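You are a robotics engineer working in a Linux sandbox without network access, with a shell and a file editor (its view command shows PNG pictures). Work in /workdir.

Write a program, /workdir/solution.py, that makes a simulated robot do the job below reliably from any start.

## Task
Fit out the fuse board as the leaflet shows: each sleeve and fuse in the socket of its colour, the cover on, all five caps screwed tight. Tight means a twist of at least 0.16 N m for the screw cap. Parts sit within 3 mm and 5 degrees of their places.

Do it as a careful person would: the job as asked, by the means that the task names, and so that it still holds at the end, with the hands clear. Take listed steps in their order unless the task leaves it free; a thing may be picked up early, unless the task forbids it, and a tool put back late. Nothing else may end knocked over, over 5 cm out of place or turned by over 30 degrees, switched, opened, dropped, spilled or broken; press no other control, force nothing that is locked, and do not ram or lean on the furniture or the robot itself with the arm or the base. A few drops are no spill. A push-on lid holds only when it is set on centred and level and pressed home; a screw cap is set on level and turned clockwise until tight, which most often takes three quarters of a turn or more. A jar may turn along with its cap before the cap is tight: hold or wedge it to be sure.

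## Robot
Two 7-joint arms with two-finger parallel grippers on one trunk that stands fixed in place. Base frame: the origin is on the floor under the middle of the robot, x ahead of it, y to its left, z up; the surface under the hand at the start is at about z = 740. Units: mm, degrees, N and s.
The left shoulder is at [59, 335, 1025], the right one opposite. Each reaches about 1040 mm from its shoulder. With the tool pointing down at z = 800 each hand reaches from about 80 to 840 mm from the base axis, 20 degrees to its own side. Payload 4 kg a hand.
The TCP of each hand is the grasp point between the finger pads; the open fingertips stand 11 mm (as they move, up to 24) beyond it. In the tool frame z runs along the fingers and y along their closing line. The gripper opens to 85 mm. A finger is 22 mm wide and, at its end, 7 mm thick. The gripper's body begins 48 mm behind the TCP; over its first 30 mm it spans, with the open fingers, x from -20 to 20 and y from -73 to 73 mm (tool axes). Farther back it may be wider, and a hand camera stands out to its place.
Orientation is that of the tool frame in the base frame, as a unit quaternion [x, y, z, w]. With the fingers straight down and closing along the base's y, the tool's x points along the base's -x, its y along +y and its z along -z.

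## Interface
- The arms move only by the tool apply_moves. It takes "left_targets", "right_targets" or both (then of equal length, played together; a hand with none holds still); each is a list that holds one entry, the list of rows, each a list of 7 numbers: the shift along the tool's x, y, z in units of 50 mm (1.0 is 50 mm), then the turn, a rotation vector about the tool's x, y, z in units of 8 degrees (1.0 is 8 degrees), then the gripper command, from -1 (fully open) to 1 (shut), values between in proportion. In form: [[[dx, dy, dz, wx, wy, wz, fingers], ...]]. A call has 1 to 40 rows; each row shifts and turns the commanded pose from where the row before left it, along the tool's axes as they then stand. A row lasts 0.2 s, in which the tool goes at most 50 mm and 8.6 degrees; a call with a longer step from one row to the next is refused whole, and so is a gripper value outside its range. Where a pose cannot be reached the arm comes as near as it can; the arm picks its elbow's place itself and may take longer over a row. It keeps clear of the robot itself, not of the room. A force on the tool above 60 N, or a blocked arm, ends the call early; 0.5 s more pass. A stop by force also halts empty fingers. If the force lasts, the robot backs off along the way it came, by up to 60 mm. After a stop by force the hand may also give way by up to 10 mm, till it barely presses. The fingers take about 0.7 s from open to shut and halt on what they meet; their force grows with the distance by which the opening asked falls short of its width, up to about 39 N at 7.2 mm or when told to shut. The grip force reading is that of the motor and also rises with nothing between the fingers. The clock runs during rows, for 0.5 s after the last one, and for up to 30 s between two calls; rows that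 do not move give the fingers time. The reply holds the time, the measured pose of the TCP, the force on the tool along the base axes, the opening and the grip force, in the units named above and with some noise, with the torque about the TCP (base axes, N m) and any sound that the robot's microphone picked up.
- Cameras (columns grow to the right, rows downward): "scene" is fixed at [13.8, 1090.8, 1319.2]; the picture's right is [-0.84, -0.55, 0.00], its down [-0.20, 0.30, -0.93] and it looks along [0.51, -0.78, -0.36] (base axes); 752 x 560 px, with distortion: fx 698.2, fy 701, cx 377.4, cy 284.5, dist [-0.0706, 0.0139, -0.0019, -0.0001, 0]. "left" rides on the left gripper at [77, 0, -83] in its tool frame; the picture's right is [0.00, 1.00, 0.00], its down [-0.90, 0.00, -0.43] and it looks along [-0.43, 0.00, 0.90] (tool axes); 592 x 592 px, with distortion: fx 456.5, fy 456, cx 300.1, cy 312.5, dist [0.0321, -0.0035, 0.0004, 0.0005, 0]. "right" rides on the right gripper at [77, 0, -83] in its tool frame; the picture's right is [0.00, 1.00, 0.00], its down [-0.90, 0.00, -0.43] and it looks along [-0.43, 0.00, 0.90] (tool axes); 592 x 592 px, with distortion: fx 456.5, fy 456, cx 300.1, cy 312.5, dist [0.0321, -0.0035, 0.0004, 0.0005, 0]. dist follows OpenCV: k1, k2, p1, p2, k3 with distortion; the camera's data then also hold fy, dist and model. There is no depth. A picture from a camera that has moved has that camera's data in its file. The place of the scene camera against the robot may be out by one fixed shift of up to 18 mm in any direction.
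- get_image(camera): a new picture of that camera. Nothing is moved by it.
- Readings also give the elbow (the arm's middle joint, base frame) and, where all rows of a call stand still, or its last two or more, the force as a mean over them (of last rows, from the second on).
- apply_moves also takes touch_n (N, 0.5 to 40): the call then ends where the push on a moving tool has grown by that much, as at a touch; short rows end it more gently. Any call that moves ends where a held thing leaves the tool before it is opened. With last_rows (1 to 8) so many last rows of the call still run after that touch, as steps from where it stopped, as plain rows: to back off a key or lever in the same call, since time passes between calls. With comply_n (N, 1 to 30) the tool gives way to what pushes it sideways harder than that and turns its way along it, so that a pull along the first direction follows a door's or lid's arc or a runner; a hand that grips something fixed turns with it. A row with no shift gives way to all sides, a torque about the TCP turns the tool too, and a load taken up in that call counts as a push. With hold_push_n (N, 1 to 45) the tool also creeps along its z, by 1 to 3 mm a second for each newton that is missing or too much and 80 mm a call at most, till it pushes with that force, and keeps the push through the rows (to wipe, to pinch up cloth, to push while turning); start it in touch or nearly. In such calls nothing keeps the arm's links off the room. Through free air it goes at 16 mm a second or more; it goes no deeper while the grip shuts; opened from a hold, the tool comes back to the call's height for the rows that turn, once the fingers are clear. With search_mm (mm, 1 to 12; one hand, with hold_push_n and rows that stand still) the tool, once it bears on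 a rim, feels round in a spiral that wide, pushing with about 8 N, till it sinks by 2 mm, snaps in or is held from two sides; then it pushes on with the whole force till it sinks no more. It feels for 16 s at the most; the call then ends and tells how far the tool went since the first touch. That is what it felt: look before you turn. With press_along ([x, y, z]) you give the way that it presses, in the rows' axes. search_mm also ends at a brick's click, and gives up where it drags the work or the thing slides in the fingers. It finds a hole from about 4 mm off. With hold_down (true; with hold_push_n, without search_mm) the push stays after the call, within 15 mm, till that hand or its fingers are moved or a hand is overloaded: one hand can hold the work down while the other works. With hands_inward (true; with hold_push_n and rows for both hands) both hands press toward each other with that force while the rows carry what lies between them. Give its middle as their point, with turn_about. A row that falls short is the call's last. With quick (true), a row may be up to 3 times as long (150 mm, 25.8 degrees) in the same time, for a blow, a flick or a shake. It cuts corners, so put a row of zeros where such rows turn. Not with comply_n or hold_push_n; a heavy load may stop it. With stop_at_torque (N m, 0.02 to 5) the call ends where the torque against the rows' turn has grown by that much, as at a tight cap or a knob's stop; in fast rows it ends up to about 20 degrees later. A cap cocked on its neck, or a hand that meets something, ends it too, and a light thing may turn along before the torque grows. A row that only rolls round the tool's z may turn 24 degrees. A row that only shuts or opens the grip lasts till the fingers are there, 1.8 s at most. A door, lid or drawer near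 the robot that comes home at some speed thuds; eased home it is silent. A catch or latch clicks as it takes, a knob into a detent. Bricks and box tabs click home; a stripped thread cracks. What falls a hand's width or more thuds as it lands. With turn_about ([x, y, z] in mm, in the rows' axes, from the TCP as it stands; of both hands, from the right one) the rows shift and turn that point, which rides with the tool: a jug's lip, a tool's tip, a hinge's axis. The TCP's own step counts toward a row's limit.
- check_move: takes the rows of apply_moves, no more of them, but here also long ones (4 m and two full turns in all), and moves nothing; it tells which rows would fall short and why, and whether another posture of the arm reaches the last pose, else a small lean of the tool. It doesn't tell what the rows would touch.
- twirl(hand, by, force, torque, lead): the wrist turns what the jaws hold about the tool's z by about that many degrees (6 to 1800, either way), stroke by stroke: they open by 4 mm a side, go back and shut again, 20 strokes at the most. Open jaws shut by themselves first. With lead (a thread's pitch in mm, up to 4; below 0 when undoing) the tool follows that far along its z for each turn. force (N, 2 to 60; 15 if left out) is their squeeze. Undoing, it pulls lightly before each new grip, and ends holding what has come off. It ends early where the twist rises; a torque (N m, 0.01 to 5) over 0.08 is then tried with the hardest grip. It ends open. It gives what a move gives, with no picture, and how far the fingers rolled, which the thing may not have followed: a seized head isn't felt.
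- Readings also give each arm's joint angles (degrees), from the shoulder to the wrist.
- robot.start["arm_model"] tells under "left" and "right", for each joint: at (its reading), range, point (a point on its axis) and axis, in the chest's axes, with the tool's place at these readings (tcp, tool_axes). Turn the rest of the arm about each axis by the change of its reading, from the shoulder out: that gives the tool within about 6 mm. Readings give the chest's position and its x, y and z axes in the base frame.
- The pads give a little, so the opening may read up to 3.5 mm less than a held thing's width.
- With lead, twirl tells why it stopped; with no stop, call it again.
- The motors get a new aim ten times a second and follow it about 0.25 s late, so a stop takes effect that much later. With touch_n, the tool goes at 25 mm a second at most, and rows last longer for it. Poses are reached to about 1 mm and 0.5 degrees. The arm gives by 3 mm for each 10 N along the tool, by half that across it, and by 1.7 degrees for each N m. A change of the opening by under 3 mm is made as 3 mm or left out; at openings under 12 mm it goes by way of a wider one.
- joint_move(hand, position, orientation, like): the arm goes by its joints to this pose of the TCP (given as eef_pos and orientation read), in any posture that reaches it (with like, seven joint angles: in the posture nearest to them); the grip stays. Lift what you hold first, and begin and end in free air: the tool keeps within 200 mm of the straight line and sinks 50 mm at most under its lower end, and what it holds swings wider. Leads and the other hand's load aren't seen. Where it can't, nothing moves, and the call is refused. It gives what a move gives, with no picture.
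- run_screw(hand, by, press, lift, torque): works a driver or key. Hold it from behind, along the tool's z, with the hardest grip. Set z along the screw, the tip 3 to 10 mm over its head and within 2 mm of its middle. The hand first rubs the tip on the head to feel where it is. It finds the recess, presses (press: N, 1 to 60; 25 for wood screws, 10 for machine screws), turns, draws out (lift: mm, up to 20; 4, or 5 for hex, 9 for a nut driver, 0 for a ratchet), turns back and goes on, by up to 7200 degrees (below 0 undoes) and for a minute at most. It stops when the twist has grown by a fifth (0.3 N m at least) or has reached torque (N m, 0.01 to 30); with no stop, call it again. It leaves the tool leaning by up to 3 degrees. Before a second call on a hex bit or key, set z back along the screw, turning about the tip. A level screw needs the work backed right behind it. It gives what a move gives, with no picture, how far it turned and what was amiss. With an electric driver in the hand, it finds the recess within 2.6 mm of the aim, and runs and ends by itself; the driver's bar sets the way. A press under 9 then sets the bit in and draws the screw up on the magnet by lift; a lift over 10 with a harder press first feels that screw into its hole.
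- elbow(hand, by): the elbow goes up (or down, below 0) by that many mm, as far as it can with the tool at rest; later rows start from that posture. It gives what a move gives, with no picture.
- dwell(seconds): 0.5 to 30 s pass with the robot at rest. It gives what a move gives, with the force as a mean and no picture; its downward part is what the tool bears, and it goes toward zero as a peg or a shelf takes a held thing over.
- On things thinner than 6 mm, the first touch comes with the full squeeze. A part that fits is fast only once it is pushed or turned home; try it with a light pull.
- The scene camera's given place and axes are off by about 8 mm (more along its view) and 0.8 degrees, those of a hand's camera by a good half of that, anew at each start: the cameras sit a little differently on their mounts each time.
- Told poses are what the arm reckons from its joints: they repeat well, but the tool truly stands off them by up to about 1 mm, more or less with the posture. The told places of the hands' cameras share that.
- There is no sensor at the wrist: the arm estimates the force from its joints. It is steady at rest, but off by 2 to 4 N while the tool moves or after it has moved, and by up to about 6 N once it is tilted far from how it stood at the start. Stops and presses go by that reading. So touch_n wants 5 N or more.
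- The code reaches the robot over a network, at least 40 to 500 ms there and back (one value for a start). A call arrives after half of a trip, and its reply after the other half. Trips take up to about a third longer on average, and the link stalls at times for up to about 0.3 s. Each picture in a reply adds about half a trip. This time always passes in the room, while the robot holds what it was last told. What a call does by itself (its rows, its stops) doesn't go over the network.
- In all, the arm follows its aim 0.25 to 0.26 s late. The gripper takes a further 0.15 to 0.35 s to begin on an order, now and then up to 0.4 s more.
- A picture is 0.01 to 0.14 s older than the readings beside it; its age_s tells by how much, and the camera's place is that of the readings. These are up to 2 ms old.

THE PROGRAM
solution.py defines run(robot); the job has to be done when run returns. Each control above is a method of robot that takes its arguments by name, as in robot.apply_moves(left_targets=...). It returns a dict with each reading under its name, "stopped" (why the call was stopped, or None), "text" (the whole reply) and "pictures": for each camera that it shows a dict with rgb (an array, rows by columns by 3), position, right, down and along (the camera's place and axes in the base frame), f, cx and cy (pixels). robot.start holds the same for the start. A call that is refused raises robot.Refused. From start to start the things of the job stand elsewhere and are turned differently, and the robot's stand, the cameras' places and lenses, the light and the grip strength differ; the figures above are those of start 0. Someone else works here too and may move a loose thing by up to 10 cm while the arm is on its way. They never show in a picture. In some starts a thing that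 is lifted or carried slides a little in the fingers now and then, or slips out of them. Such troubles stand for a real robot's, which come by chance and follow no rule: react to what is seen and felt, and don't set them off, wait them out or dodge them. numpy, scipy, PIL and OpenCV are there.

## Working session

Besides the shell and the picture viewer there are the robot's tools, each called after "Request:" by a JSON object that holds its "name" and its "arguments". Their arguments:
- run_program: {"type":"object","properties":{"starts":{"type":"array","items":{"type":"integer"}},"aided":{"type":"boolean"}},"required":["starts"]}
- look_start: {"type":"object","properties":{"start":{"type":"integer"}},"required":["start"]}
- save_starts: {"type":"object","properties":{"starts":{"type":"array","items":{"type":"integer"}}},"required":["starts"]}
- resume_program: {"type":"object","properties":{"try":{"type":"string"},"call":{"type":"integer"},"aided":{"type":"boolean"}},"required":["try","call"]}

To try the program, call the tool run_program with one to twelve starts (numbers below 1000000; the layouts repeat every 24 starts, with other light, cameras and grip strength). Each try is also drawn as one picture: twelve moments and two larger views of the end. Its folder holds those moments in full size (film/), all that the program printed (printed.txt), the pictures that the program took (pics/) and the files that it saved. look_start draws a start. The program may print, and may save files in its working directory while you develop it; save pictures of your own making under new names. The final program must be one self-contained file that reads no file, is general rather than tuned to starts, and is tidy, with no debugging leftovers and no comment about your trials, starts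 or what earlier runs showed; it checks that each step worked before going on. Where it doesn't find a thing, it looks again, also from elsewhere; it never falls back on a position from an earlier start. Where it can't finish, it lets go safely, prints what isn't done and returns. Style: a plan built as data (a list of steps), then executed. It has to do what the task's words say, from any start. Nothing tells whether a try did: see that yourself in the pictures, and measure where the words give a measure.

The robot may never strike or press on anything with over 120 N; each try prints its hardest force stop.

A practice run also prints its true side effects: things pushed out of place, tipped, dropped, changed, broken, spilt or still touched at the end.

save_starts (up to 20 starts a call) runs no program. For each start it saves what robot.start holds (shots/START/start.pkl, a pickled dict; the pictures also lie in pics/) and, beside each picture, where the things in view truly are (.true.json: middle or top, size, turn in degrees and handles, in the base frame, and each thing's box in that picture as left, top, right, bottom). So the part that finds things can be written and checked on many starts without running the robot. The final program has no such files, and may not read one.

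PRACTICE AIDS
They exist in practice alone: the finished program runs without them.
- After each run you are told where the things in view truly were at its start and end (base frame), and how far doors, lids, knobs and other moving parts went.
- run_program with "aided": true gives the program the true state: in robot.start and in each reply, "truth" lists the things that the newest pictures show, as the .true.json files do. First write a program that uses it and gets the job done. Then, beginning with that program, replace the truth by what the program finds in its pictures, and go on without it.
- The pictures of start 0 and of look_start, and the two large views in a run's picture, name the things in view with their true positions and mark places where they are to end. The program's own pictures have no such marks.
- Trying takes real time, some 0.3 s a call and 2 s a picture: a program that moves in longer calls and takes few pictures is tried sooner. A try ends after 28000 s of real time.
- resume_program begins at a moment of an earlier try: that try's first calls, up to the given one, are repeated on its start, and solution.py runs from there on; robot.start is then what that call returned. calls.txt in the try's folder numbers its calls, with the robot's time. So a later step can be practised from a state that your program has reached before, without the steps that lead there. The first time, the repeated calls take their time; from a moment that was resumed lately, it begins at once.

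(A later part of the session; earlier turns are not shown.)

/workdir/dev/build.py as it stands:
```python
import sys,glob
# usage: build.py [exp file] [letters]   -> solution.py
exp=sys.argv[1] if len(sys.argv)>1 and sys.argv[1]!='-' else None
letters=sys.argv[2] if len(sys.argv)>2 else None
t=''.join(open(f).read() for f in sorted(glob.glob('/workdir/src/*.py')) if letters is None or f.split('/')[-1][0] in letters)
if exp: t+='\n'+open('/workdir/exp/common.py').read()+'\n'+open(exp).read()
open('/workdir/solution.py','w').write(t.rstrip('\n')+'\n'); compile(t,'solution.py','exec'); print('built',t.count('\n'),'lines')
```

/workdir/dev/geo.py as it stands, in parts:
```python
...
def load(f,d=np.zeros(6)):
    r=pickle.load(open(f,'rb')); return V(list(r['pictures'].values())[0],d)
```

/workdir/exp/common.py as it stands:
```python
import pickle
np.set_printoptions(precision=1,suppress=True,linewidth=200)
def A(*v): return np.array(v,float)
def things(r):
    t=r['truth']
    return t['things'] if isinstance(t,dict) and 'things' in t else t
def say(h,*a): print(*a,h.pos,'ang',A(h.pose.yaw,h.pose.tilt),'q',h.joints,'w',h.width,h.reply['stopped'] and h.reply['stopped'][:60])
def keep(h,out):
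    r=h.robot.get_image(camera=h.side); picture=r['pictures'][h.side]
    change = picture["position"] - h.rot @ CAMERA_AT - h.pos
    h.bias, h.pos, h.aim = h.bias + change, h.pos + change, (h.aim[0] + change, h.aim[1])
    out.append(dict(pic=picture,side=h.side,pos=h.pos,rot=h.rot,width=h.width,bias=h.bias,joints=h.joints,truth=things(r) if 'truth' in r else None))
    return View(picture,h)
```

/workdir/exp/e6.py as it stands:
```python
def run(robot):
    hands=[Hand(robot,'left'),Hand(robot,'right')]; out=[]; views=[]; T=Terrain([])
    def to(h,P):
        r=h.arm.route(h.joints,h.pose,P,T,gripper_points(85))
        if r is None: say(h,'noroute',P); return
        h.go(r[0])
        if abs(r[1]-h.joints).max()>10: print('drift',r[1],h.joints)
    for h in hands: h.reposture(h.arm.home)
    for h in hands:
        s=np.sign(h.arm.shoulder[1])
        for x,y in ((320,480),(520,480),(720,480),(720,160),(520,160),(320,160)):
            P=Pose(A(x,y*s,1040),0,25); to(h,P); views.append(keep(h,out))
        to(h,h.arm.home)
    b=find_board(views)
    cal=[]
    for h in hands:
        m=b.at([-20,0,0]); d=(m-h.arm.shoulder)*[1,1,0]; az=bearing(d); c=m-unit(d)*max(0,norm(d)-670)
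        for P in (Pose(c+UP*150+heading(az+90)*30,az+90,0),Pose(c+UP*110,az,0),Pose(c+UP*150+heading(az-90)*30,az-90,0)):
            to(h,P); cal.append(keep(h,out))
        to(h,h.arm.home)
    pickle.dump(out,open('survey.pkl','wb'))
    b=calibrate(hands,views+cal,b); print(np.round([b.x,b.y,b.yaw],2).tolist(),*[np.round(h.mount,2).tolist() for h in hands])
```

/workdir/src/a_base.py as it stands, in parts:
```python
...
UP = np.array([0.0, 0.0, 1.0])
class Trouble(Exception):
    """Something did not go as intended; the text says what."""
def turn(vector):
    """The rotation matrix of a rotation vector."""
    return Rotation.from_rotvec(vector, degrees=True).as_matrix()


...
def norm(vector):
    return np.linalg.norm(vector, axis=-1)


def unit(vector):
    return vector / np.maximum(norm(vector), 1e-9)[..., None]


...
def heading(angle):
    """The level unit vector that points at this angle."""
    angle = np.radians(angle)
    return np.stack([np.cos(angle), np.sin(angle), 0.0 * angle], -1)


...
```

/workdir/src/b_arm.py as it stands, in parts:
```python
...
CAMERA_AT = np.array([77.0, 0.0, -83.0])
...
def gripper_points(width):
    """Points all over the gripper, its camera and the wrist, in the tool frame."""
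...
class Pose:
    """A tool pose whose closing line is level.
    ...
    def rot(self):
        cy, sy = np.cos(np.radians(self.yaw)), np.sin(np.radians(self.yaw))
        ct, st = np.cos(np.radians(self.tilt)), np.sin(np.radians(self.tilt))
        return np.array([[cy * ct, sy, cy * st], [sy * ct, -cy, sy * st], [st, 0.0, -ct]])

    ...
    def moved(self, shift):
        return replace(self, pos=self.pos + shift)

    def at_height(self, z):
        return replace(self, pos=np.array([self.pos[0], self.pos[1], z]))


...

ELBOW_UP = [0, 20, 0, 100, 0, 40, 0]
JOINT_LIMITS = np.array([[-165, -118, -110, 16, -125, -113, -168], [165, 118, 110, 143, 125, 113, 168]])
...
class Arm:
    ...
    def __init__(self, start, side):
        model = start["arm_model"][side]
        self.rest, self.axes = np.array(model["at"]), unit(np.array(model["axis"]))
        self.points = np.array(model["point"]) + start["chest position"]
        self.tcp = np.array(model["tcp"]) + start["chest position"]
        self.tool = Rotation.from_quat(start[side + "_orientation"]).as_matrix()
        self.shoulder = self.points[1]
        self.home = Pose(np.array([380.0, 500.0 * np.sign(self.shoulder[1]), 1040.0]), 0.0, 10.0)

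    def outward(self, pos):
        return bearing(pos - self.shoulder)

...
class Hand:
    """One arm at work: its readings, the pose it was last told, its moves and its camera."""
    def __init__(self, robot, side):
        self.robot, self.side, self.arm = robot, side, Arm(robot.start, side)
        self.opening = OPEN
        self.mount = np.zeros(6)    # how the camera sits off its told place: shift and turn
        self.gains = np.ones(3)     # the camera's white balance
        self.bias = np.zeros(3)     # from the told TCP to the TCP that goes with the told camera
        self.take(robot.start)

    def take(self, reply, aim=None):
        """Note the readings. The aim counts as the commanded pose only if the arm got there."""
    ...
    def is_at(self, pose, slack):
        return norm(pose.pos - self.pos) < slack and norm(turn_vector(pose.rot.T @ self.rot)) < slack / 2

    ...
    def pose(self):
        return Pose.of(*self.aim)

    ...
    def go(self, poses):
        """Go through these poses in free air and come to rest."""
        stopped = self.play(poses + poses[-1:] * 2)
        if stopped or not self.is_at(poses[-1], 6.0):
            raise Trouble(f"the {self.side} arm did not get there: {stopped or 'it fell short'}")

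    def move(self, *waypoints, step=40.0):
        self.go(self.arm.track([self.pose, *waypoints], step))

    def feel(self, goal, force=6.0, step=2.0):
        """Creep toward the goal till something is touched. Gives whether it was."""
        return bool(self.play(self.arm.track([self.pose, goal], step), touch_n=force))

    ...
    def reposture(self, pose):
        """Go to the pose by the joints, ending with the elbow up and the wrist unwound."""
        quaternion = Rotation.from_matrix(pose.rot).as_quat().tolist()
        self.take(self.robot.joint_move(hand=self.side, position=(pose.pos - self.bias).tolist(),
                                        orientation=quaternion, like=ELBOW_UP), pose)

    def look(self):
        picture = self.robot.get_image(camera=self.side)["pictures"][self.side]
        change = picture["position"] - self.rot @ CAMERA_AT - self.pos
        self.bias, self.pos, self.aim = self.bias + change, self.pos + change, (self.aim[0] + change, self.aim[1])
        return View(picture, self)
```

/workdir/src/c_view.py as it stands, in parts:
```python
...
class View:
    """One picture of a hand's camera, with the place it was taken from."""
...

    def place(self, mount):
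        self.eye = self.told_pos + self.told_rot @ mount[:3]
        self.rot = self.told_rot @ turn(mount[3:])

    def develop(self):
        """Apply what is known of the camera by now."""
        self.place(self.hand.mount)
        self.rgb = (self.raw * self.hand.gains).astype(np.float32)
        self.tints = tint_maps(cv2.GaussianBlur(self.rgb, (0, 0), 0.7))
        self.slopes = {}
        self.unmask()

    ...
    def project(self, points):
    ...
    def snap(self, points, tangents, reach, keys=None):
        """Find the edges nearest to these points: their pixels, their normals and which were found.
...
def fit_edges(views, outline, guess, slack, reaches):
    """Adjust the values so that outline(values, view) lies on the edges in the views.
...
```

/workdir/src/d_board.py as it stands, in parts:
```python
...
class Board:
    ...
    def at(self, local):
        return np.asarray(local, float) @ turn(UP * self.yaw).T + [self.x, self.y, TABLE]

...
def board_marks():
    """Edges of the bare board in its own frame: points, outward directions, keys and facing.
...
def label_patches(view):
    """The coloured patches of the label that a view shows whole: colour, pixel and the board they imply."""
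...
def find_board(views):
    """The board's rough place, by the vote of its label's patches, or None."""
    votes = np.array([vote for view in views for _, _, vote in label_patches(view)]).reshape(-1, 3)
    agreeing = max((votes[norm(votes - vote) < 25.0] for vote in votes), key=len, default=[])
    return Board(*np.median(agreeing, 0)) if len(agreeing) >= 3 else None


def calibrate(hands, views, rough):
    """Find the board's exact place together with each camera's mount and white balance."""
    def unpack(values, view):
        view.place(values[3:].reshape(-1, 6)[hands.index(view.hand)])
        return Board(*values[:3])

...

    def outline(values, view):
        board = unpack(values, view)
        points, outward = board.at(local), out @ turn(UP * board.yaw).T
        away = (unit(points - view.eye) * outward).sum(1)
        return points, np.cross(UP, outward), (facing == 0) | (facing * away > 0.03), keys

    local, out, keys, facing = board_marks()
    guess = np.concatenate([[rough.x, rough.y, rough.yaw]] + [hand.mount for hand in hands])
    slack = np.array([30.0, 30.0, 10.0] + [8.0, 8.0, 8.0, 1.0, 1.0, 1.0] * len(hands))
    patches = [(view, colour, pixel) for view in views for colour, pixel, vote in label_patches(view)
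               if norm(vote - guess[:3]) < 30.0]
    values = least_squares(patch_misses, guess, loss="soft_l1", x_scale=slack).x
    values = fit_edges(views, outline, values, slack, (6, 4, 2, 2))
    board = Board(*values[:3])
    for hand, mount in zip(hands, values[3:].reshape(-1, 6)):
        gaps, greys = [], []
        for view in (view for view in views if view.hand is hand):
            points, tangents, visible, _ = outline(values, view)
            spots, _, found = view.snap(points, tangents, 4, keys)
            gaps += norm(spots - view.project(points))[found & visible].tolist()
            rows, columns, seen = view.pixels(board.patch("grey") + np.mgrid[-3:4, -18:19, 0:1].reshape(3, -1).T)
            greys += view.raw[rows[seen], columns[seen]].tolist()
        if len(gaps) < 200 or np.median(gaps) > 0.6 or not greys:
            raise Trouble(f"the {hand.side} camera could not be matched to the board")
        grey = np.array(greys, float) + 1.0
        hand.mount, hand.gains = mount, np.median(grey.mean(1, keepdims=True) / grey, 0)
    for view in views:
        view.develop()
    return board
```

Request:
{"name": "run_program", "arguments": {"starts": [0,4], "aided": true}}

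```text
start 0: the program ran to its end; ended at 61 s after 36 calls; force stops 0; side effects: none; picture: runs/015_start0/film.png
truly, at the start (base frame, mm): fuse cover middle [759.0, -223.0, 752.0], turned -89.0 degrees; green gauge sleeve middle [481.0, -51.0, 749.0], turned 137.0 degrees; six amp fuse middle [771.0, 126.0, 765.0], turned 173.0 degrees; red gauge sleeve middle [574.0, 411.0, 749.0], turned -102.0 degrees; ten amp fuse middle [515.0, 66.0, 765.0], turned -32.0 degrees; grey gauge sleeve middle [681.0, 154.0, 749.0], turned 119.0 degrees; sixteen amp fuse middle [772.0, -35.0, 765.0], turned 137.0 degrees; blue gauge sleeve middle [690.0, 270.0, 749.0], turned -72.0 degrees; twenty amp fuse middle [443.0, 80.0, 765.0], turned -103.0 degrees; yellow gauge sleeve middle [898.0, 311.0, 749.0], turned 99.0 degrees; twenty-five amp fuse middle [618.0, 286.0, 765.0], turned -104.0 degrees; screw cap middle [567.0, -400.0, 757.0], turned -168.0 degrees; screw cap middle [450.0, -233.0, 757.0], turned 156.0 degrees; screw cap middle [636.0, -310.0, 757.0], turned -111.0 degrees; screw cap middle [575.0, -214.0, 757.0], turned -71.0 degrees; screw cap middle [757.0, -502.0, 757.0], turned -119.0 degrees
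truly, at the end (base frame, mm): fuse cover middle [759.0, -223.0, 752.0], turned -89.0 degrees; green gauge sleeve middle [481.0, -51.0, 749.0], turned 137.0 degrees; six amp fuse middle [771.0, 126.0, 765.0], turned 173.0 degrees; red gauge sleeve middle [574.0, 411.0, 749.0], turned -102.0 degrees; ten amp fuse middle [515.0, 66.0, 765.0], turned -32.0 degrees; grey gauge sleeve middle [681.0, 154.0, 749.0], turned 119.0 degrees; sixteen amp fuse middle [772.0, -35.0, 765.0], turned 137.0 degrees; blue gauge sleeve middle [690.0, 270.0, 749.0], turned -72.0 degrees; twenty amp fuse middle [443.0, 80.0, 765.0], turned -103.0 degrees; yellow gauge sleeve middle [898.0, 311.0, 749.0], turned 99.0 degrees; twenty-five amp fuse middle [618.0, 286.0, 765.0], turned -104.0 degrees; screw cap middle [567.0, -400.0, 757.0], turned -168.0 degrees; screw cap middle [450.0, -233.0, 757.0], turned 156.0 degrees; screw cap middle [636.0, -310.0, 757.0], turned -111.0 degrees; screw cap middle [575.0, -214.0, 757.0], turned -71.0 degrees; screw cap middle [757.0, -502.0, 757.0], turned -119.0 degrees
drift [-42.3 -13.2   5.6 124.5 -21.4  53.4  58.5] [-31.5 -13.8  13.6 124.6 -18.1  52.5  54.4]
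noroute Pose(pos=array([637.3,  -4.3, 890. ]), yaw=57.035555440648494, tilt=0) [ 380.1  499.6 1039.9] ang [ 0. 10.] q [ 71.  -20.   84.5 107.7  19.3  65.5   7.9] w 85.1 None
noroute Pose(pos=array([620.9, -29.5, 850. ]), yaw=-32.964444559351506, tilt=0) [ 380.3  499.4 1039.8] ang [ 0. 10.] q [ 71.  -20.   84.5 107.7  19.3  65.5   7.9] w 85.1 None
noroute Pose(pos=array([604.6, -54.6, 890. ]), yaw=-122.9644445593515, tilt=0) [ 380.3  499.4 1039.8] ang [ 0. 10.] q [ 71.  -20.   84.5 107.7  19.3  65.5   7.9] w 85.1 None
noroute Pose(pos=array([616.4,  -8.9, 890. ]), yaw=117.53778528090363, tilt=0) [ 380.  -499.4 1040.4] ang [ 0. 10.] q [ 68.  -16.7  85.5 108.   14.9  64.1  13.4] w 85.1 None
noroute Pose(pos=array([630.2, -35.5, 850. ]), yaw=27.537785280903634, tilt=0) [ 380.1 -499.2 1040.2] ang [ 0. 10.] q [ 68.  -16.7  85.5 108.   14.9  64.1  13.4] w 85.1 None
noroute Pose(pos=array([644.1, -62.1, 890. ]), yaw=-62.462214719096366, tilt=0) [ 380.1 -499.2 1040.2] ang [ 0. 10.] q [ 68.  -16.7  85.5 108.   14.9  64.1  13.4] w 85.1 None
[649.5, -33.94, 0.04] [-1.24, -0.82, 4.44, 0.56, -0.29, -0.2] [1.62, 1.16, 5.26, -0.14, -0.25, -0.62]

start 4: the program ran to its end; ended at 53 s after 36 calls; force stops 0; side effects: none; picture: runs/015_start4/film.png
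truly, at the start (base frame, mm): fuse cover middle [748.0, 31.0, 752.0], turned -93.0 degrees; green gauge sleeve middle [768.0, 311.0, 749.0], turned -137.0 degrees; six amp fuse middle [652.0, -33.0, 765.0], turned 40.0 degrees; red gauge sleeve middle [478.0, 287.0, 749.0], turned -109.0 degrees; ten amp fuse middle [579.0, 315.0, 765.0], turned -97.0 degrees; grey gauge sleeve middle [613.0, 381.0, 749.0], turned 71.0 degrees; sixteen amp fuse middle [610.0, 464.0, 765.0], turned 43.0 degrees; blue gauge sleeve middle [613.0, 247.0, 749.0], turned 48.0 degrees; twenty amp fuse middle [468.0, 233.0, 765.0], turned -15.0 degrees; yellow gauge sleeve middle [461.0, 343.0, 749.0], turned 168.0 degrees; twenty-five amp fuse middle [776.0, 465.0, 765.0], turned 93.0 degrees; screw cap middle [654.0, -266.0, 757.0], turned 104.0 degrees; screw cap middle [372.0, -149.0, 757.0], turned 12.0 degrees; screw cap middle [396.0, -298.0, 757.0], turned 104.0 degrees; screw cap middle [768.0, -201.0, 757.0], turned 148.0 degrees; screw cap middle [729.0, -367.0, 757.0], turned -147.0 degrees
truly, at the end (base frame, mm): fuse cover middle [748.0, 31.0, 752.0], turned -93.0 degrees; green gauge sleeve middle [768.0, 311.0, 749.0], turned -137.0 degrees; six amp fuse middle [652.0, -33.0, 765.0], turned 40.0 degrees; red gauge sleeve middle [478.0, 287.0, 749.0], turned -109.0 degrees; ten amp fuse middle [579.0, 315.0, 765.0], turned -97.0 degrees; grey gauge sleeve middle [613.0, 381.0, 749.0], turned 71.0 degrees; sixteen amp fuse middle [610.0, 464.0, 765.0], turned 43.0 degrees; blue gauge sleeve middle [613.0, 247.0, 749.0], turned 48.0 degrees; twenty amp fuse middle [468.0, 233.0, 765.0], turned -15.0 degrees; yellow gauge sleeve middle [461.0, 343.0, 749.0], turned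 168.0 degrees; twenty-five amp fuse middle [776.0, 465.0, 765.0], turned 93.0 degrees; screw cap middle [654.0, -266.0, 757.0], turned 104.0 degrees; screw cap middle [372.0, -149.0, 757.0], turned 12.0 degrees; screw cap middle [396.0, -298.0, 757.0], turned 104.0 degrees; screw cap middle [768.0, -201.0, 757.0], turned 148.0 degrees; screw cap middle [729.0, -367.0, 757.0], turned -147.0 degrees
noroute Pose(pos=array([593.4,  42.6, 890. ]), yaw=58.444320928673676, tilt=0) [ 380.2  499.7 1040.6] ang [ 0. 10.] q [ 69.6 -19.1  84.1 107.8  18.   65.3   9.7] w 85.3 None
noroute Pose(pos=array([577.8,  17. , 850. ]), yaw=-31.555679071326328, tilt=0) [ 380.4  500.  1040.6] ang [ 0. 10.] q [ 69.6 -19.1  84.1 107.8  18.   65.3   9.7] w 85.3 None
noroute Pose(pos=array([562.1,  -8.6, 890. ]), yaw=-121.55567907132632, tilt=0) [ 380.4  500.  1040.6] ang [ 0. 10.] q [ 69.6 -19.1  84.1 107.8  18.   65.3   9.7] w 85.3 None
noroute Pose(pos=array([560.9,  41.8, 890. ]), yaw=124.227956878375, tilt=0) [ 378.9 -500.2 1040.2] ang [ 0. 10.] q [ 68.  -17.1  85.2 108.   15.4  64.4  12.6] w 85.3 None
noroute Pose(pos=array([577.8,  17. , 850. ]), yaw=34.227956878375, tilt=0) [ 378.8 -499.9 1040.4] ang [ 0. 10.] q [ 68.  -17.1  85.2 108.   15.4  64.4  12.6] w 85.3 None
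noroute Pose(pos=array([594.6,  -7.8, 890. ]), yaw=-55.772043121625, tilt=0) [ 378.8 -499.9 1040.4] ang [ 0. 10.] q [ 68.  -17.1  85.2 108.   15.4  64.4  12.6] w 85.3 None
[597.22, 17.54, 0.02] [3.42, -0.55, -0.0, -0.14, -0.25, -0.02] [-2.09, 1.16, -5.55, 0.2, -0.1, -0.27]
```

```bash
cd /workdir && python3 - <<'E'
p='/workdir/src/b_arm.py'; t=open(p).read()
t=t.replace("Pose(np.array([380.0, 500.0 * np.sign(self.shoulder[1]), 1040.0]), 0.0, 10.0)","Pose(np.array([480.0, 620.0 * side_sign, 980.0]), 20.0 * side_sign)")
t=t.replace('''        self.shoulder = self.points[1]
''','''        self.shoulder = self.points[1]
        side_sign = np.sign(self.shoulder[1])
''')
t=t.replace("ELBOW_UP = [0, 20, 0, 100, 0, 40, 0]","ELBOW_UP = [0, 30, 0, 85, 0, 65, 0]")
t=t.replace('''    def feel(self''','''    def travel(self, goal, terrain, load=None):
        """Go to the goal over the top of things. A load is given as points in the tool frame."""
        bulk = gripper_points(round(self.width))
        bulk = bulk if load is None else np.vstack([bulk, load])
        route = self.arm.route(self.joints, self.pose, goal, terrain, bulk)
        if route is None and load is None:
            self.park(terrain)
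            route = self.arm.route(self.joints, self.pose, goal, terrain, bulk)
        if route is None:
            raise Trouble(f"the {self.side} arm has no way there")
        self.go(route[0])

    def park(self, terrain):
        """Take the empty hand out of the way and leave the arm in its natural posture."""
        home = self.arm.home
        if not self.is_at(home, 10.0):
            route = self.arm.route(self.joints, self.pose, home, terrain, gripper_points(round(self.width)))
            if route:
                self.go(route[0])
            elif self.pos[2] < home.pos[2] - 30.0:
                back = heading(self.arm.outward(self.pos)) * max(norm((self.pos - self.arm.shoulder)[:2]) - 600.0, 0.0)
                self.move(self.pose.moved(UP * 70.0), self.pose.at_height(home.pos[2]).moved(-back))
        if not self.is_at(home, 10.0) or np.abs(self.joints[[2, 4]]).max() > 30.0:
            self.reposture(home)

    def feel(self''')
open(p,'w').write(t)
p='/workdir/exp/e6.py'; t=open(p).read()
a=t.index("        r=h.arm.route"); b=t.index("    for h in hands: h.reposture")
t=t[:a]+"        h.travel(P,T)\n"+t[b:]
t=t.replace("to(h,h.arm.home)","h.park(T)").replace("((320,480),(520,480),(720,480),(720,160),(520,160),(320,160))","((520,480),(720,480),(720,160),(520,160),(320,160),(320,480))")
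t=t.replace("    pickle.dump(out,open('survey.pkl','wb'))\n","    pickle.dump(out,open('survey.pkl','wb')); pickle.dump({k:v for k,v in robot.start.items() if k not in ('pictures','truth')},open('start.pkl','wb'))\n")
t=t.replace("*[np.round(h.mount,2).tolist() for h in hands])","*[np.round(h.mount,1).tolist() for h in hands],hands[0].joints,hands[1].joints)")
open(p,'w').write(t)
E
python3 dev/build.py exp/e6.py abcd
```

```text
built 686 lines
```

Request:
{"name": "run_program", "arguments": {"starts": [0,2], "aided": true}}

```text
start 0: the program ran to its end; ended at 105 s after 44 calls; force stops 0; side effects: none; picture: runs/016_start0/film.png
truly, at the start (base frame, mm): fuse cover middle [759.0, -223.0, 752.0], turned -89.0 degrees; green gauge sleeve middle [481.0, -51.0, 749.0], turned 137.0 degrees; six amp fuse middle [771.0, 126.0, 765.0], turned 173.0 degrees; red gauge sleeve middle [574.0, 411.0, 749.0], turned -102.0 degrees; ten amp fuse middle [515.0, 66.0, 765.0], turned -32.0 degrees; grey gauge sleeve middle [681.0, 154.0, 749.0], turned 119.0 degrees; sixteen amp fuse middle [772.0, -35.0, 765.0], turned 137.0 degrees; blue gauge sleeve middle [690.0, 270.0, 749.0], turned -72.0 degrees; twenty amp fuse middle [443.0, 80.0, 765.0], turned -103.0 degrees; yellow gauge sleeve middle [898.0, 311.0, 749.0], turned 99.0 degrees; twenty-five amp fuse middle [618.0, 286.0, 765.0], turned -104.0 degrees; screw cap middle [567.0, -400.0, 757.0], turned -168.0 degrees; screw cap middle [450.0, -233.0, 757.0], turned 156.0 degrees; screw cap middle [636.0, -310.0, 757.0], turned -111.0 degrees; screw cap middle [575.0, -214.0, 757.0], turned -71.0 degrees; screw cap middle [757.0, -502.0, 757.0], turned -119.0 degrees
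truly, at the end (base frame, mm): fuse cover middle [759.0, -223.0, 752.0], turned -89.0 degrees; green gauge sleeve middle [481.0, -51.0, 749.0], turned 137.0 degrees; six amp fuse middle [771.0, 126.0, 765.0], turned 173.0 degrees; red gauge sleeve middle [574.0, 411.0, 749.0], turned -102.0 degrees; ten amp fuse middle [515.0, 66.0, 765.0], turned -32.0 degrees; grey gauge sleeve middle [681.0, 154.0, 749.0], turned 119.0 degrees; sixteen amp fuse middle [772.0, -35.0, 765.0], turned 137.0 degrees; blue gauge sleeve middle [690.0, 270.0, 749.0], turned -72.0 degrees; twenty amp fuse middle [443.0, 80.0, 765.0], turned -103.0 degrees; yellow gauge sleeve middle [898.0, 311.0, 749.0], turned 99.0 degrees; twenty-five amp fuse middle [618.0, 286.0, 765.0], turned -104.0 degrees; screw cap middle [567.0, -400.0, 757.0], turned -168.0 degrees; screw cap middle [450.0, -233.0, 757.0], turned 156.0 degrees; screw cap middle [636.0, -310.0, 757.0], turned -111.0 degrees; screw cap middle [575.0, -214.0, 757.0], turned -71.0 degrees; screw cap middle [757.0, -502.0, 757.0], turned -119.0 degrees
[649.25, -29.23, 0.03] [-6.2, -3.1, 4.6, 0.3, -0.2, -0.1] [-4.0, 2.0, 5.0, -0.0, -0.1, -0.6] [-21.3  31.1  22.4  78.3 -11.9  73.1  24.3] [-26.5  30.3  14.2  78.3  -7.7  72.3  21.2]

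start 2: the program crashed; ended at 102 s after 44 calls; force stops 0; side effects: none; picture: runs/016_start2/film.png
truly, at the start (base frame, mm): fuse cover middle [387.0, -154.0, 752.0], turned 97.0 degrees; green gauge sleeve middle [656.0, 327.0, 749.0], turned 24.0 degrees; six amp fuse middle [604.0, 341.0, 765.0], turned 91.0 degrees; red gauge sleeve middle [787.0, 23.0, 749.0], turned -5.0 degrees; ten amp fuse middle [633.0, 180.0, 765.0], turned 3.0 degrees; grey gauge sleeve middle [553.0, 251.0, 749.0], turned -20.0 degrees; sixteen amp fuse middle [708.0, -136.0, 765.0], turned 50.0 degrees; blue gauge sleeve middle [569.0, 142.0, 749.0], turned 136.0 degrees; twenty amp fuse middle [808.0, 177.0, 765.0], turned -175.0 degrees; yellow gauge sleeve middle [590.0, 451.0, 749.0], turned -132.0 degrees; twenty-five amp fuse middle [794.0, 338.0, 750.0], turned 88.0 degrees; screw cap middle [763.0, -252.0, 757.0], turned 26.0 degrees; screw cap middle [725.0, -443.0, 757.0], turned -41.0 degrees; screw cap middle [783.0, -339.0, 757.0], turned 141.0 degrees; screw cap middle [514.0, -333.0, 757.0], turned -44.0 degrees; screw cap middle [733.0, -76.0, 757.0], turned -72.0 degrees
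truly, at the end (base frame, mm): fuse cover middle [387.0, -154.0, 752.0], turned 97.0 degrees; green gauge sleeve middle [656.0, 327.0, 749.0], turned 24.0 degrees; six amp fuse middle [604.0, 341.0, 765.0], turned 91.0 degrees; red gauge sleeve middle [787.0, 23.0, 749.0], turned -5.0 degrees; ten amp fuse middle [633.0, 180.0, 765.0], turned 3.0 degrees; grey gauge sleeve middle [553.0, 251.0, 749.0], turned -20.0 degrees; sixteen amp fuse middle [708.0, -136.0, 765.0], turned 50.0 degrees; blue gauge sleeve middle [569.0, 142.0, 749.0], turned 136.0 degrees; twenty amp fuse middle [808.0, 177.0, 765.0], turned -175.0 degrees; yellow gauge sleeve middle [590.0, 451.0, 749.0], turned -132.0 degrees; twenty-five amp fuse middle [794.0, 338.0, 750.0], turned 88.0 degrees; screw cap middle [763.0, -252.0, 757.0], turned 26.0 degrees; screw cap middle [725.0, -443.0, 757.0], turned -41.0 degrees; screw cap middle [783.0, -339.0, 757.0], turned 141.0 degrees; screw cap middle [514.0, -333.0, 757.0], turned -44.0 degrees; screw cap middle [733.0, -76.0, 757.0], turned -72.0 degrees
Traceback (most recent call last):
  File "solution.py", line 686, in run
    b=calibrate(hands,views+cal,b); print(np.round([b.x,b.y,b.yaw],2).tolist(),*[np.round(h.mount,1).tolist() for h in hands],hands[0].joints,hands[1].joints)
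  File "solution.py", line 645, in calibrate
    raise Trouble(f"the {hand.side} camera could not be matched to the board")
<run_path>.Trouble: the left camera could not be matched to the board
```

```bash
cd /workdir && cat > dev/lib.py <<'E'
import glob,pickle,time,sys,types,os
for f in sorted(glob.glob('/workdir/src/*.py')): exec(compile(open(f).read(),f,'exec'))
np.set_printoptions(precision=2,suppress=True,linewidth=200)
def A(*v): return np.array(v,float)
class FakeRobot:
    def __init__(s,start): s.start=start
def mkview(r,hands):
    h=hands[r['side']=='right']; h.pos,h.rot,h.width=r['pos'],r['rot'],r['width']; v=View(r['pic'],h); v.truth=r.get('truth'); return v
def dataset(d):
    st=pickle.load(open(d+'/start.pkl','rb')); hands=[Hand(FakeRobot(st),s) for s in ('left','right')]
    recs=pickle.load(open(d+'/survey.pkl','rb'))
    return hands,[mkview(r,hands) for r in recs]
def dots(im,v,P,col=(255,0,255),s=1):
    for u in v.project(np.reshape(P,(-1,3))): 
        if np.abs(u).max()<5000: cv2.circle(im,(int((u[0]+.5)*s*16-8),int((u[1]+.5)*s*16-8)),16,col,-1,cv2.LINE_AA,4)
def sheet(ims,cols,name='view/m.jpg'):
    ims=list(ims)
    while len(ims)%cols: ims.append(ims[0]*0)
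    cv2.imwrite(name,np.vstack([np.hstack(ims[i:i+cols]) for i in range(0,len(ims),cols)])[...,::-1],[1,90])
E
cat > /tmp/t.py <<'E'
exec(open('/workdir/dev/lib.py').read())
hands,views=dataset('runs/016_start2'); t=time.time()
b=find_board(views[:12]); print(b,time.time()-t)
for v in views: print(v.hand.side,v.told_pos,[(c,np.round(vo,1).tolist()) for c,_,vo in label_patches(v)])
try: b=calibrate(hands,views,b)
except Trouble as e: print(e)
print(time.time()-t)
ims=[]
for v in views[12:]:
    im=v.raw.copy(); dots(im,v,b.at(board_marks()[0])); im[v.hidden>0]//=2; im[v.hidden>0,1]+=60; ims.append(im)
sheet(ims,3)
E
python3 /tmp/t.py
```

```text
Board(x=np.float64(601.5), y=np.float64(-80.125), yaw=np.float64(0.0)) 2.010615348815918
left [ 554.8  479.8 1148.2] []
left [ 754.7  480.5 1148.3] []
left [ 754.2  160.1 1147.9] []
left [ 553.9  160.3 1147.4] [('green', [603.0, -80.5, 0.0]), ('red', [603.0, -79.8, 0.0])]
left [ 354.3  161.1 1147.7] [('green', [601.5, -79.0, 0.0]), ('red', [602.2, -79.0, 0.0])]
left [ 353.9  480.2 1147.3] []
right [ 554.  -480.5 1148. ] []
right [ 754.5 -479.3 1147.2] []
right [ 754.8 -159.2 1147.5] [('yellow', [603.8, -76.8, 0.0])]
right [ 555.  -160.3 1147.4] [('green', [601.5, -82.0, 0.0]), ('red', [601.5, -81.2, 0.0]), ('yellow', [598.5, -78.2, 0.0])]
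right [ 355.1 -160.  1148.1] [('green', [599.2, -83.5, 0.0]), ('red', [597.8, -82.8, 0.0]), ('blue', [596.2, -80.5, 0.0]), ('yellow', [596.2, -79.8, 0.0])]
right [ 354.6 -480.5 1147.7] []
left [647.6   4.3 973.2] [('green', [601.5, -79.8, 0.0]), ('red', [602.2, -79.0, 0.0]), ('blue', [603.0, -76.8, 0.0]), ('yellow', [603.0, -76.0, 0.0])]
left [ 642.7 -127.5  932. ] [('red', [602.2, -83.5, 0.0]), ('blue', [603.0, -81.2, 0.0])]
left [ 515.6 -164.3  972.9] [('red', [597.8, -83.5, 0.0]), ('blue', [596.0, -80.6, 1.8]), ('yellow', [597.8, -80.5, 0.0])]
right [533.7  15.3 973.9] [('green', [598.5, -82.8, 0.0]), ('red', [598.5, -81.2, 0.0]), ('blue', [597.0, -77.5, 0.0]), ('yellow', [596.2, -76.0, 0.0])]
right [650.3 -46.5 933.1] [('red', [600.0, -82.8, 0.0]), ('blue', [599.2, -77.5, 0.0])]
right [ 628.6 -176.   972.1] [('green', [601.5, -85.8, 0.0]), ('red', [600.8, -83.5, 0.0]), ('blue', [600.0, -79.8, 0.0]), ('yellow', [599.2, -78.2, 0.0])]
the left camera could not be matched to the board
9.83131456375122
```

View /workdir/view/m.jpg

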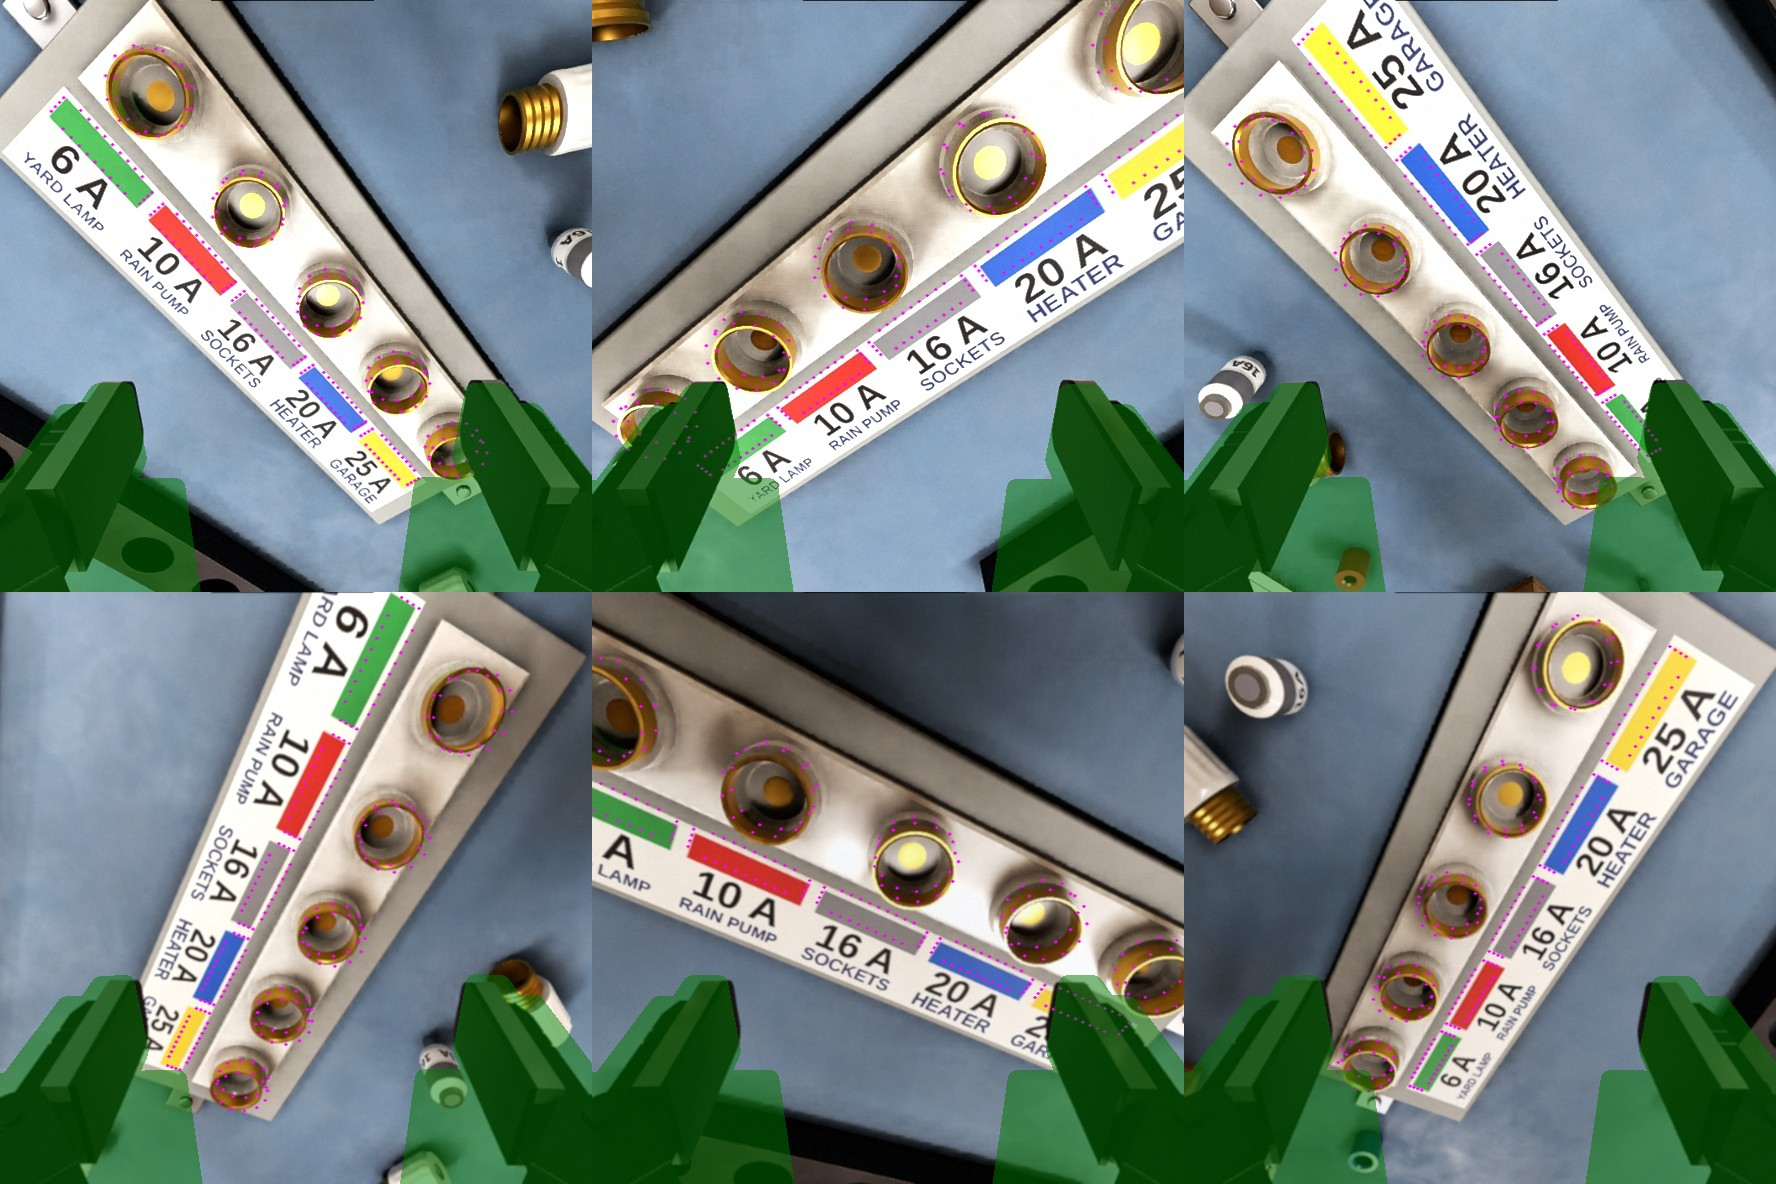

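```bash
cd /workdir && cat > /tmp/t.py <<'E'
exec(open('/workdir/dev/lib.py').read())
src=open('/workdir/src/d_board.py').read().replace("        if len(gaps) < 200 or np.median(gaps) > 0.6 or not greys:","        print(len(gaps),np.median(gaps))\n        if 0:"); exec(src)
for d in ('016_start0','016_start2'):
  hands,views=dataset('runs/'+d); t=time.time()
  b=calibrate(hands,views,find_board(views[:12])); print(b,[(h.mount,h.gains) for h in hands])
  local,out,keys,facing=board_marks()
  for v in views:
    P=b.at(local); O=out@turn(UP*b.yaw).T; away=(unit(P-v.eye)*O).sum(1); s,n,f=v.snap(P,np.cross(UP,O),4,keys); f&=(facing==0)|(facing*away>.03); g=((s-v.project(P))*n).sum(1)
    if f.sum()>20 and d[-1]=='2': print(v.hand.side,[(int((f&(facing==k)).sum()),round(float(np.median(g[f&(facing==k)])),2),round(float(np.std(g[f&(facing==k)])),2)) for k in (0,1,-1)])
ims=[]
for v in views[12:15]:
    im=v.raw.copy(); dots(im,v,b.at(board_marks()[0])); ims.append(im)
sheet(ims,3)
E
python3 /tmp/t.py 2>&1 | grep -v Warn
```

```text
603 0.39941456370893663
831 0.1542758288183443
Board(x=np.float64(649.249148194751), y=np.float64(-29.230361764862177), yaw=np.float64(0.03273142032340862)) [(array([-6.19, -3.14,  4.62,  0.29, -0.23, -0.1 ]), array([0.97, 1.01, 1.02])), (array([-4.02,  2.04,  5.03, -0.05, -0.09, -0.62]), array([0.95, 1.01, 1.04]))]
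667 0.7876023476631462
978 0.2573980930738451
Board(x=np.float64(598.2246242240444), y=np.float64(-80.9273772390537), yaw=np.float64(-0.05375461662780608)) [(array([ 3.  ,  3.46, -3.43, -0.04, -0.48,  0.36]), array([0.98, 1.01, 1.01])), (array([-1.35,  0.39, -7.66, -0.22,  0.47, -0.42]), array([0.95, 1.02, 1.03]))]
left [(68, -0.27, 0.33), (12, -0.26, 0.27), (16, -0.02, 0.42)]
left [(68, -0.36, 0.24), (1, 0.03, 0.0), (13, -0.07, 0.33)]
right [(65, -0.25, 0.18), (14, -0.79, 0.6), (15, 0.02, 0.55)]
right [(130, -0.26, 0.16), (31, 0.09, 0.38), (25, -0.46, 0.4)]
right [(130, -0.31, 0.24), (5, -0.29, 0.09), (27, -0.19, 0.14)]
left [(112, -0.42, 2.47), (18, -1.02, 2.6), (21, 0.42, 2.16)]
left [(102, -0.11, 0.64), (19, -1.05, 0.85), (18, 0.52, 1.88)]
left [(113, -0.02, 2.08), (27, 1.7, 2.17), (24, -1.85, 1.71)]
right [(121, -0.13, 0.39), (31, -0.34, 0.55), (25, 0.04, 0.61)]
right [(98, -0.19, 0.22), (24, -1.73, 1.09), (25, -0.2, 0.86)]
right [(130, -0.15, 0.14), (26, -0.19, 1.0), (24, -0.39, 0.54)]
```

```bash
cd /workdir && cat > /tmp/t.py <<'E'
exec(open('/workdir/dev/lib.py').read())
src=open('/workdir/src/d_board.py').read().replace("        if len(gaps) < 200 or np.median(gaps) > 0.6 or not greys:","        print(len(gaps),round(np.median(gaps),2),end=' | ')\n        if 0:"); exec(src)
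local,out,keys,facing=board_marks()
for d in ('016_start0','016_start2'):
 recs=pickle.load(open(f'runs/{d}/survey.pkl','rb'))
 print(np.array([r['bias'] for r in recs]).T)
 for k in (0,1,-1):
  hands,views=dataset('runs/'+d)
  for v,r in zip(views,recs): v.told_pos=v.told_pos-k*r['bias']; v.develop()
  b=calibrate(hands,views,find_board(views[:12])); print(k,A(b.x,b.y,b.yaw),*[h.mount for h in hands])
  if k==0:
   for v in views[12:]:
    def ol(x,view):
        P=b.at(local)@np.eye(3); c=b.at([0,0,0]); P=(P-c)@turn(UP*x[3]).T+c+x[:3]; O=out@turn(UP*b.yaw).T; away=(unit(P-v.eye)*O).sum(1)
        return P,np.cross(UP,O),(facing==0)|(facing*away>.03),keys
    print('    ',v.hand.side,fit_edges([v],ol,np.zeros(4),A(9,9,9,5),(6,4,2,2)))
E
python3 /tmp/t.py 2>&1 | grep -v Warn
```

```text
[[-0.97 -1.38 -1.38 -0.78 -1.48 -1.18  0.51  0.61  0.61  1.01  0.71  0.61 -1.28 -0.98 -0.89  0.75  0.93  0.42]
 [ 1.07  0.87  1.13  1.11  0.91  0.91  0.32  0.31  0.11  0.41  0.31  0.41  1.03  1.06  0.84  0.01  0.26  0.58]
 [ 0.03  0.19 -0.01 -0.11 -0.01  0.09 -0.24 -0.04 -0.14 -0.24 -0.14 -0.74  0.19 -0.14  0.14  0.08 -0.21 -0.09]]
603 0.4 | 831 0.15 | 0 [649.25 -29.23   0.03] [-6.19 -3.14  4.62  0.29 -0.23 -0.1 ] [-4.02  2.04  5.03 -0.05 -0.09 -0.62]
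     left [-0.56  1.07 -1.47 -0.02]
     left [-0.93 -0.71 -1.93  0.03]
     left [-3.02  0.01 -1.48  0.01]
     right [-0.05  0.02  0.2  -0.02]
     right [ 0.07 -0.02  0.02  0.  ]
     right [0.05 0.21 0.16 0.02]
733 0.18 | 829 0.19 | 1 [648.6  -29.65  -0.06] [-6.4  -1.14  3.6   0.33 -0.4  -0.03] [-3.56  1.75  5.12 -0.1  -0.16 -0.52]
728 0.27 | 538 0.38 | -1 [646.43 -27.9   -0.1 ] [-5.7  -0.79  3.66  0.43 -0.45  0.01] [-7.64  3.71  5.37 -0.35  0.2  -0.56]
[[ 0.94  0.82  0.72  0.82  1.23  0.82 -0.49 -0.49 -0.29 -0.49 -0.19 -0.39  0.71  1.05  1.26  0.01 -0.37 -0.67]
 [-0.8  -0.61 -0.5  -0.51 -0.71 -1.21 -0.4  -0.7  -0.4  -0.5  -0.5  -0.3  -0.77 -0.22 -0.48 -0.64 -0.65 -0.49]
 [ 0.06  0.09  0.29 -0.01 -0.07  0.09 -0.24 -0.24 -0.24 -0.34 -0.24 -0.34  0.66  0.39 -0.11 -0.06 -0.13 -0.17]]
667 0.79 | 978 0.26 | 0 [598.22 -80.93  -0.05] [ 3.    3.46 -3.43 -0.04 -0.48  0.36] [-1.35  0.39 -7.66 -0.22  0.47 -0.42]
     left [ 2.05 -0.38  0.68 -0.22]
     left [ 0.36 -0.58  0.6  -0.11]
     left [ 0.45  1.52  0.75 -0.25]
     right [-0.07  0.33 -0.05  0.01]
     right [-0.1  -0.07  0.   -0.02]
     right [-0.05 -0.04  0.04 -0.01]
686 0.27 | 975 0.27 | 1 [598.52 -79.98  -0.05] [ 0.27  3.92 -3.21  0.1  -0.16  0.24] [-0.48  0.62 -7.53 -0.2   0.32 -0.44]
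531 0.65 | 977 0.23 | -1 [597.83 -81.3   -0.04] [ 7.72  1.51 -7.31 -0.54 -1.22  0.31] [-1.81  0.19 -7.84 -0.25  0.51 -0.42]
```

```bash
cd /workdir && cat > /tmp/t.py <<'E'
exec(open('/workdir/dev/lib.py').read())
for s in (0,2):
  st=pickle.load(open(f'shots/{s}/start.pkl','rb')); recs=pickle.load(open(f'runs/016_start{s}/survey.pkl','rb'))
  for h in ('left','right'):
    R=Rotation.from_quat(st[h+'_orientation']).as_matrix()
    print(s,h,st['pictures'][h]['position']-R@CAMERA_AT-st[h+'_eef_pos'],np.median([r['bias'] for r in recs if r['side']==h],0))
E
python3 /tmp/t.py
```

```text
0 left [-1.1   0.95  0.2 ] [-1.18  1.03  0.03]
0 right [0.97 0.37 0.05] [ 0.61  0.31 -0.14]
2 left [ 1.1  -0.63 -0.3 ] [ 0.82 -0.61  0.09]
2 right [-0.5  -0.55 -0.2 ] [-0.39 -0.5  -0.24]
```

```bash
cd /workdir
python3 - <<'E'
def sub(p,*pairs):
    t=open(p).read()
    for a,b in pairs:
        assert a in t,(p,a); t=t.replace(a,b)
    open(p,'w').write(t)
sub('/workdir/src/b_arm.py',
('''        self.mount = np.zeros(6)    # how the camera sits off its told place: shift and turn
''','''        self.mount = np.zeros(6)    # how the camera sits off its told place: shift and turn
        self.bias = np.zeros(3)     # how the arm stands off its told place
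'''),
('''        self.bias = np.zeros(3)     # from the told TCP to the TCP that goes with the told camera
''','''        self.gaps = []              # from the camera's told place to the one that goes with the told TCP
'''),
('''        change = picture["position"] - self.rot @ CAMERA_AT - self.pos
        self.bias, self.pos, self.aim = self.bias + change, self.pos + change, (self.aim[0] + change, self.aim[1])
''','''        self.gaps.append(self.pos - self.bias + self.rot @ CAMERA_AT - picture["position"])
'''))
sub('/workdir/src/c_view.py',
('''    def place(self, mount):
        self.eye = self.told_pos + self.told_rot @ mount[:3]
''','''    def place(self, mount, bias):
        self.eye = self.told_pos + self.gap + bias + self.told_rot @ mount[:3]
'''),
('''        self.place(self.hand.mount)
''','''        self.gap = np.median(self.hand.gaps, 0)
        self.place(self.hand.mount, self.hand.bias)
'''))
sub('/workdir/src/d_board.py',
('''        view.place(values[3:].reshape(-1, 6)[hands.index(view.hand)])
''','''        view.place(*np.split(values[3:].reshape(-1, 9)[hands.index(view.hand)], [6]))
'''),
('''    guess = np.concatenate([[rough.x, rough.y, rough.yaw]] + [hand.mount for hand in hands])
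    slack = np.array([30.0, 30.0, 10.0] + [8.0, 8.0, 8.0, 1.0, 1.0, 1.0] * len(hands))
''','''    guess = np.array([rough.x, rough.y, rough.yaw] + [0.0] * 9 * len(hands))
    slack = np.array([30.0, 30.0, 10.0] + ([8.0] * 3 + [1.0] * 3 + [0.3, 0.3, 0.1]) * len(hands))
    for view in views:
        view.develop()
'''),
('''for hand, mount in zip(hands, values[3:].reshape(-1, 6)):''','''for hand, errors in zip(hands, values[3:].reshape(-1, 9)):'''),
('''        hand.mount, hand.gains = mount, np.median(grey.mean(1, keepdims=True) / grey, 0)
''','''        hand.mount, hand.bias = np.split(errors, [6])
        hand.gains = np.median(grey.mean(1, keepdims=True) / grey, 0)
        hand.take(hand.reply)
'''),
('np.median(gaps) > 0.6','np.median(gaps) > 0.8'))
sub('/workdir/exp/common.py',
('''    change = picture["position"] - h.rot @ CAMERA_AT - h.pos
    h.bias, h.pos, h.aim = h.bias + change, h.pos + change, (h.aim[0] + change, h.aim[1])
''','''    h.gaps.append(h.pos - h.bias + h.rot @ CAMERA_AT - picture["position"])
'''),("pos=h.pos,rot=h.rot,width=h.width,bias=h.bias,","pos=h.pos-h.bias,rot=h.rot,width=h.width,"))
sub('/workdir/dev/lib.py',("h.pos,h.rot,h.width=r['pos'],r['rot'],r['width'];","h.pos,h.rot,h.width=r['pos']+h.bias,r['rot'],r['width']; h.gaps.append(r['pos']+h.rot@CAMERA_AT-r['pic']['position']);"))
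sub('/workdir/exp/e6.py',("*[np.round(h.mount,1).tolist() for h in hands],hands[0].joints,hands[1].joints)","*[np.round(h.bias,2).tolist() for h in hands])"))
E
python3 dev/build.py exp/e6.py abcd
```

```text
built 690 lines
```

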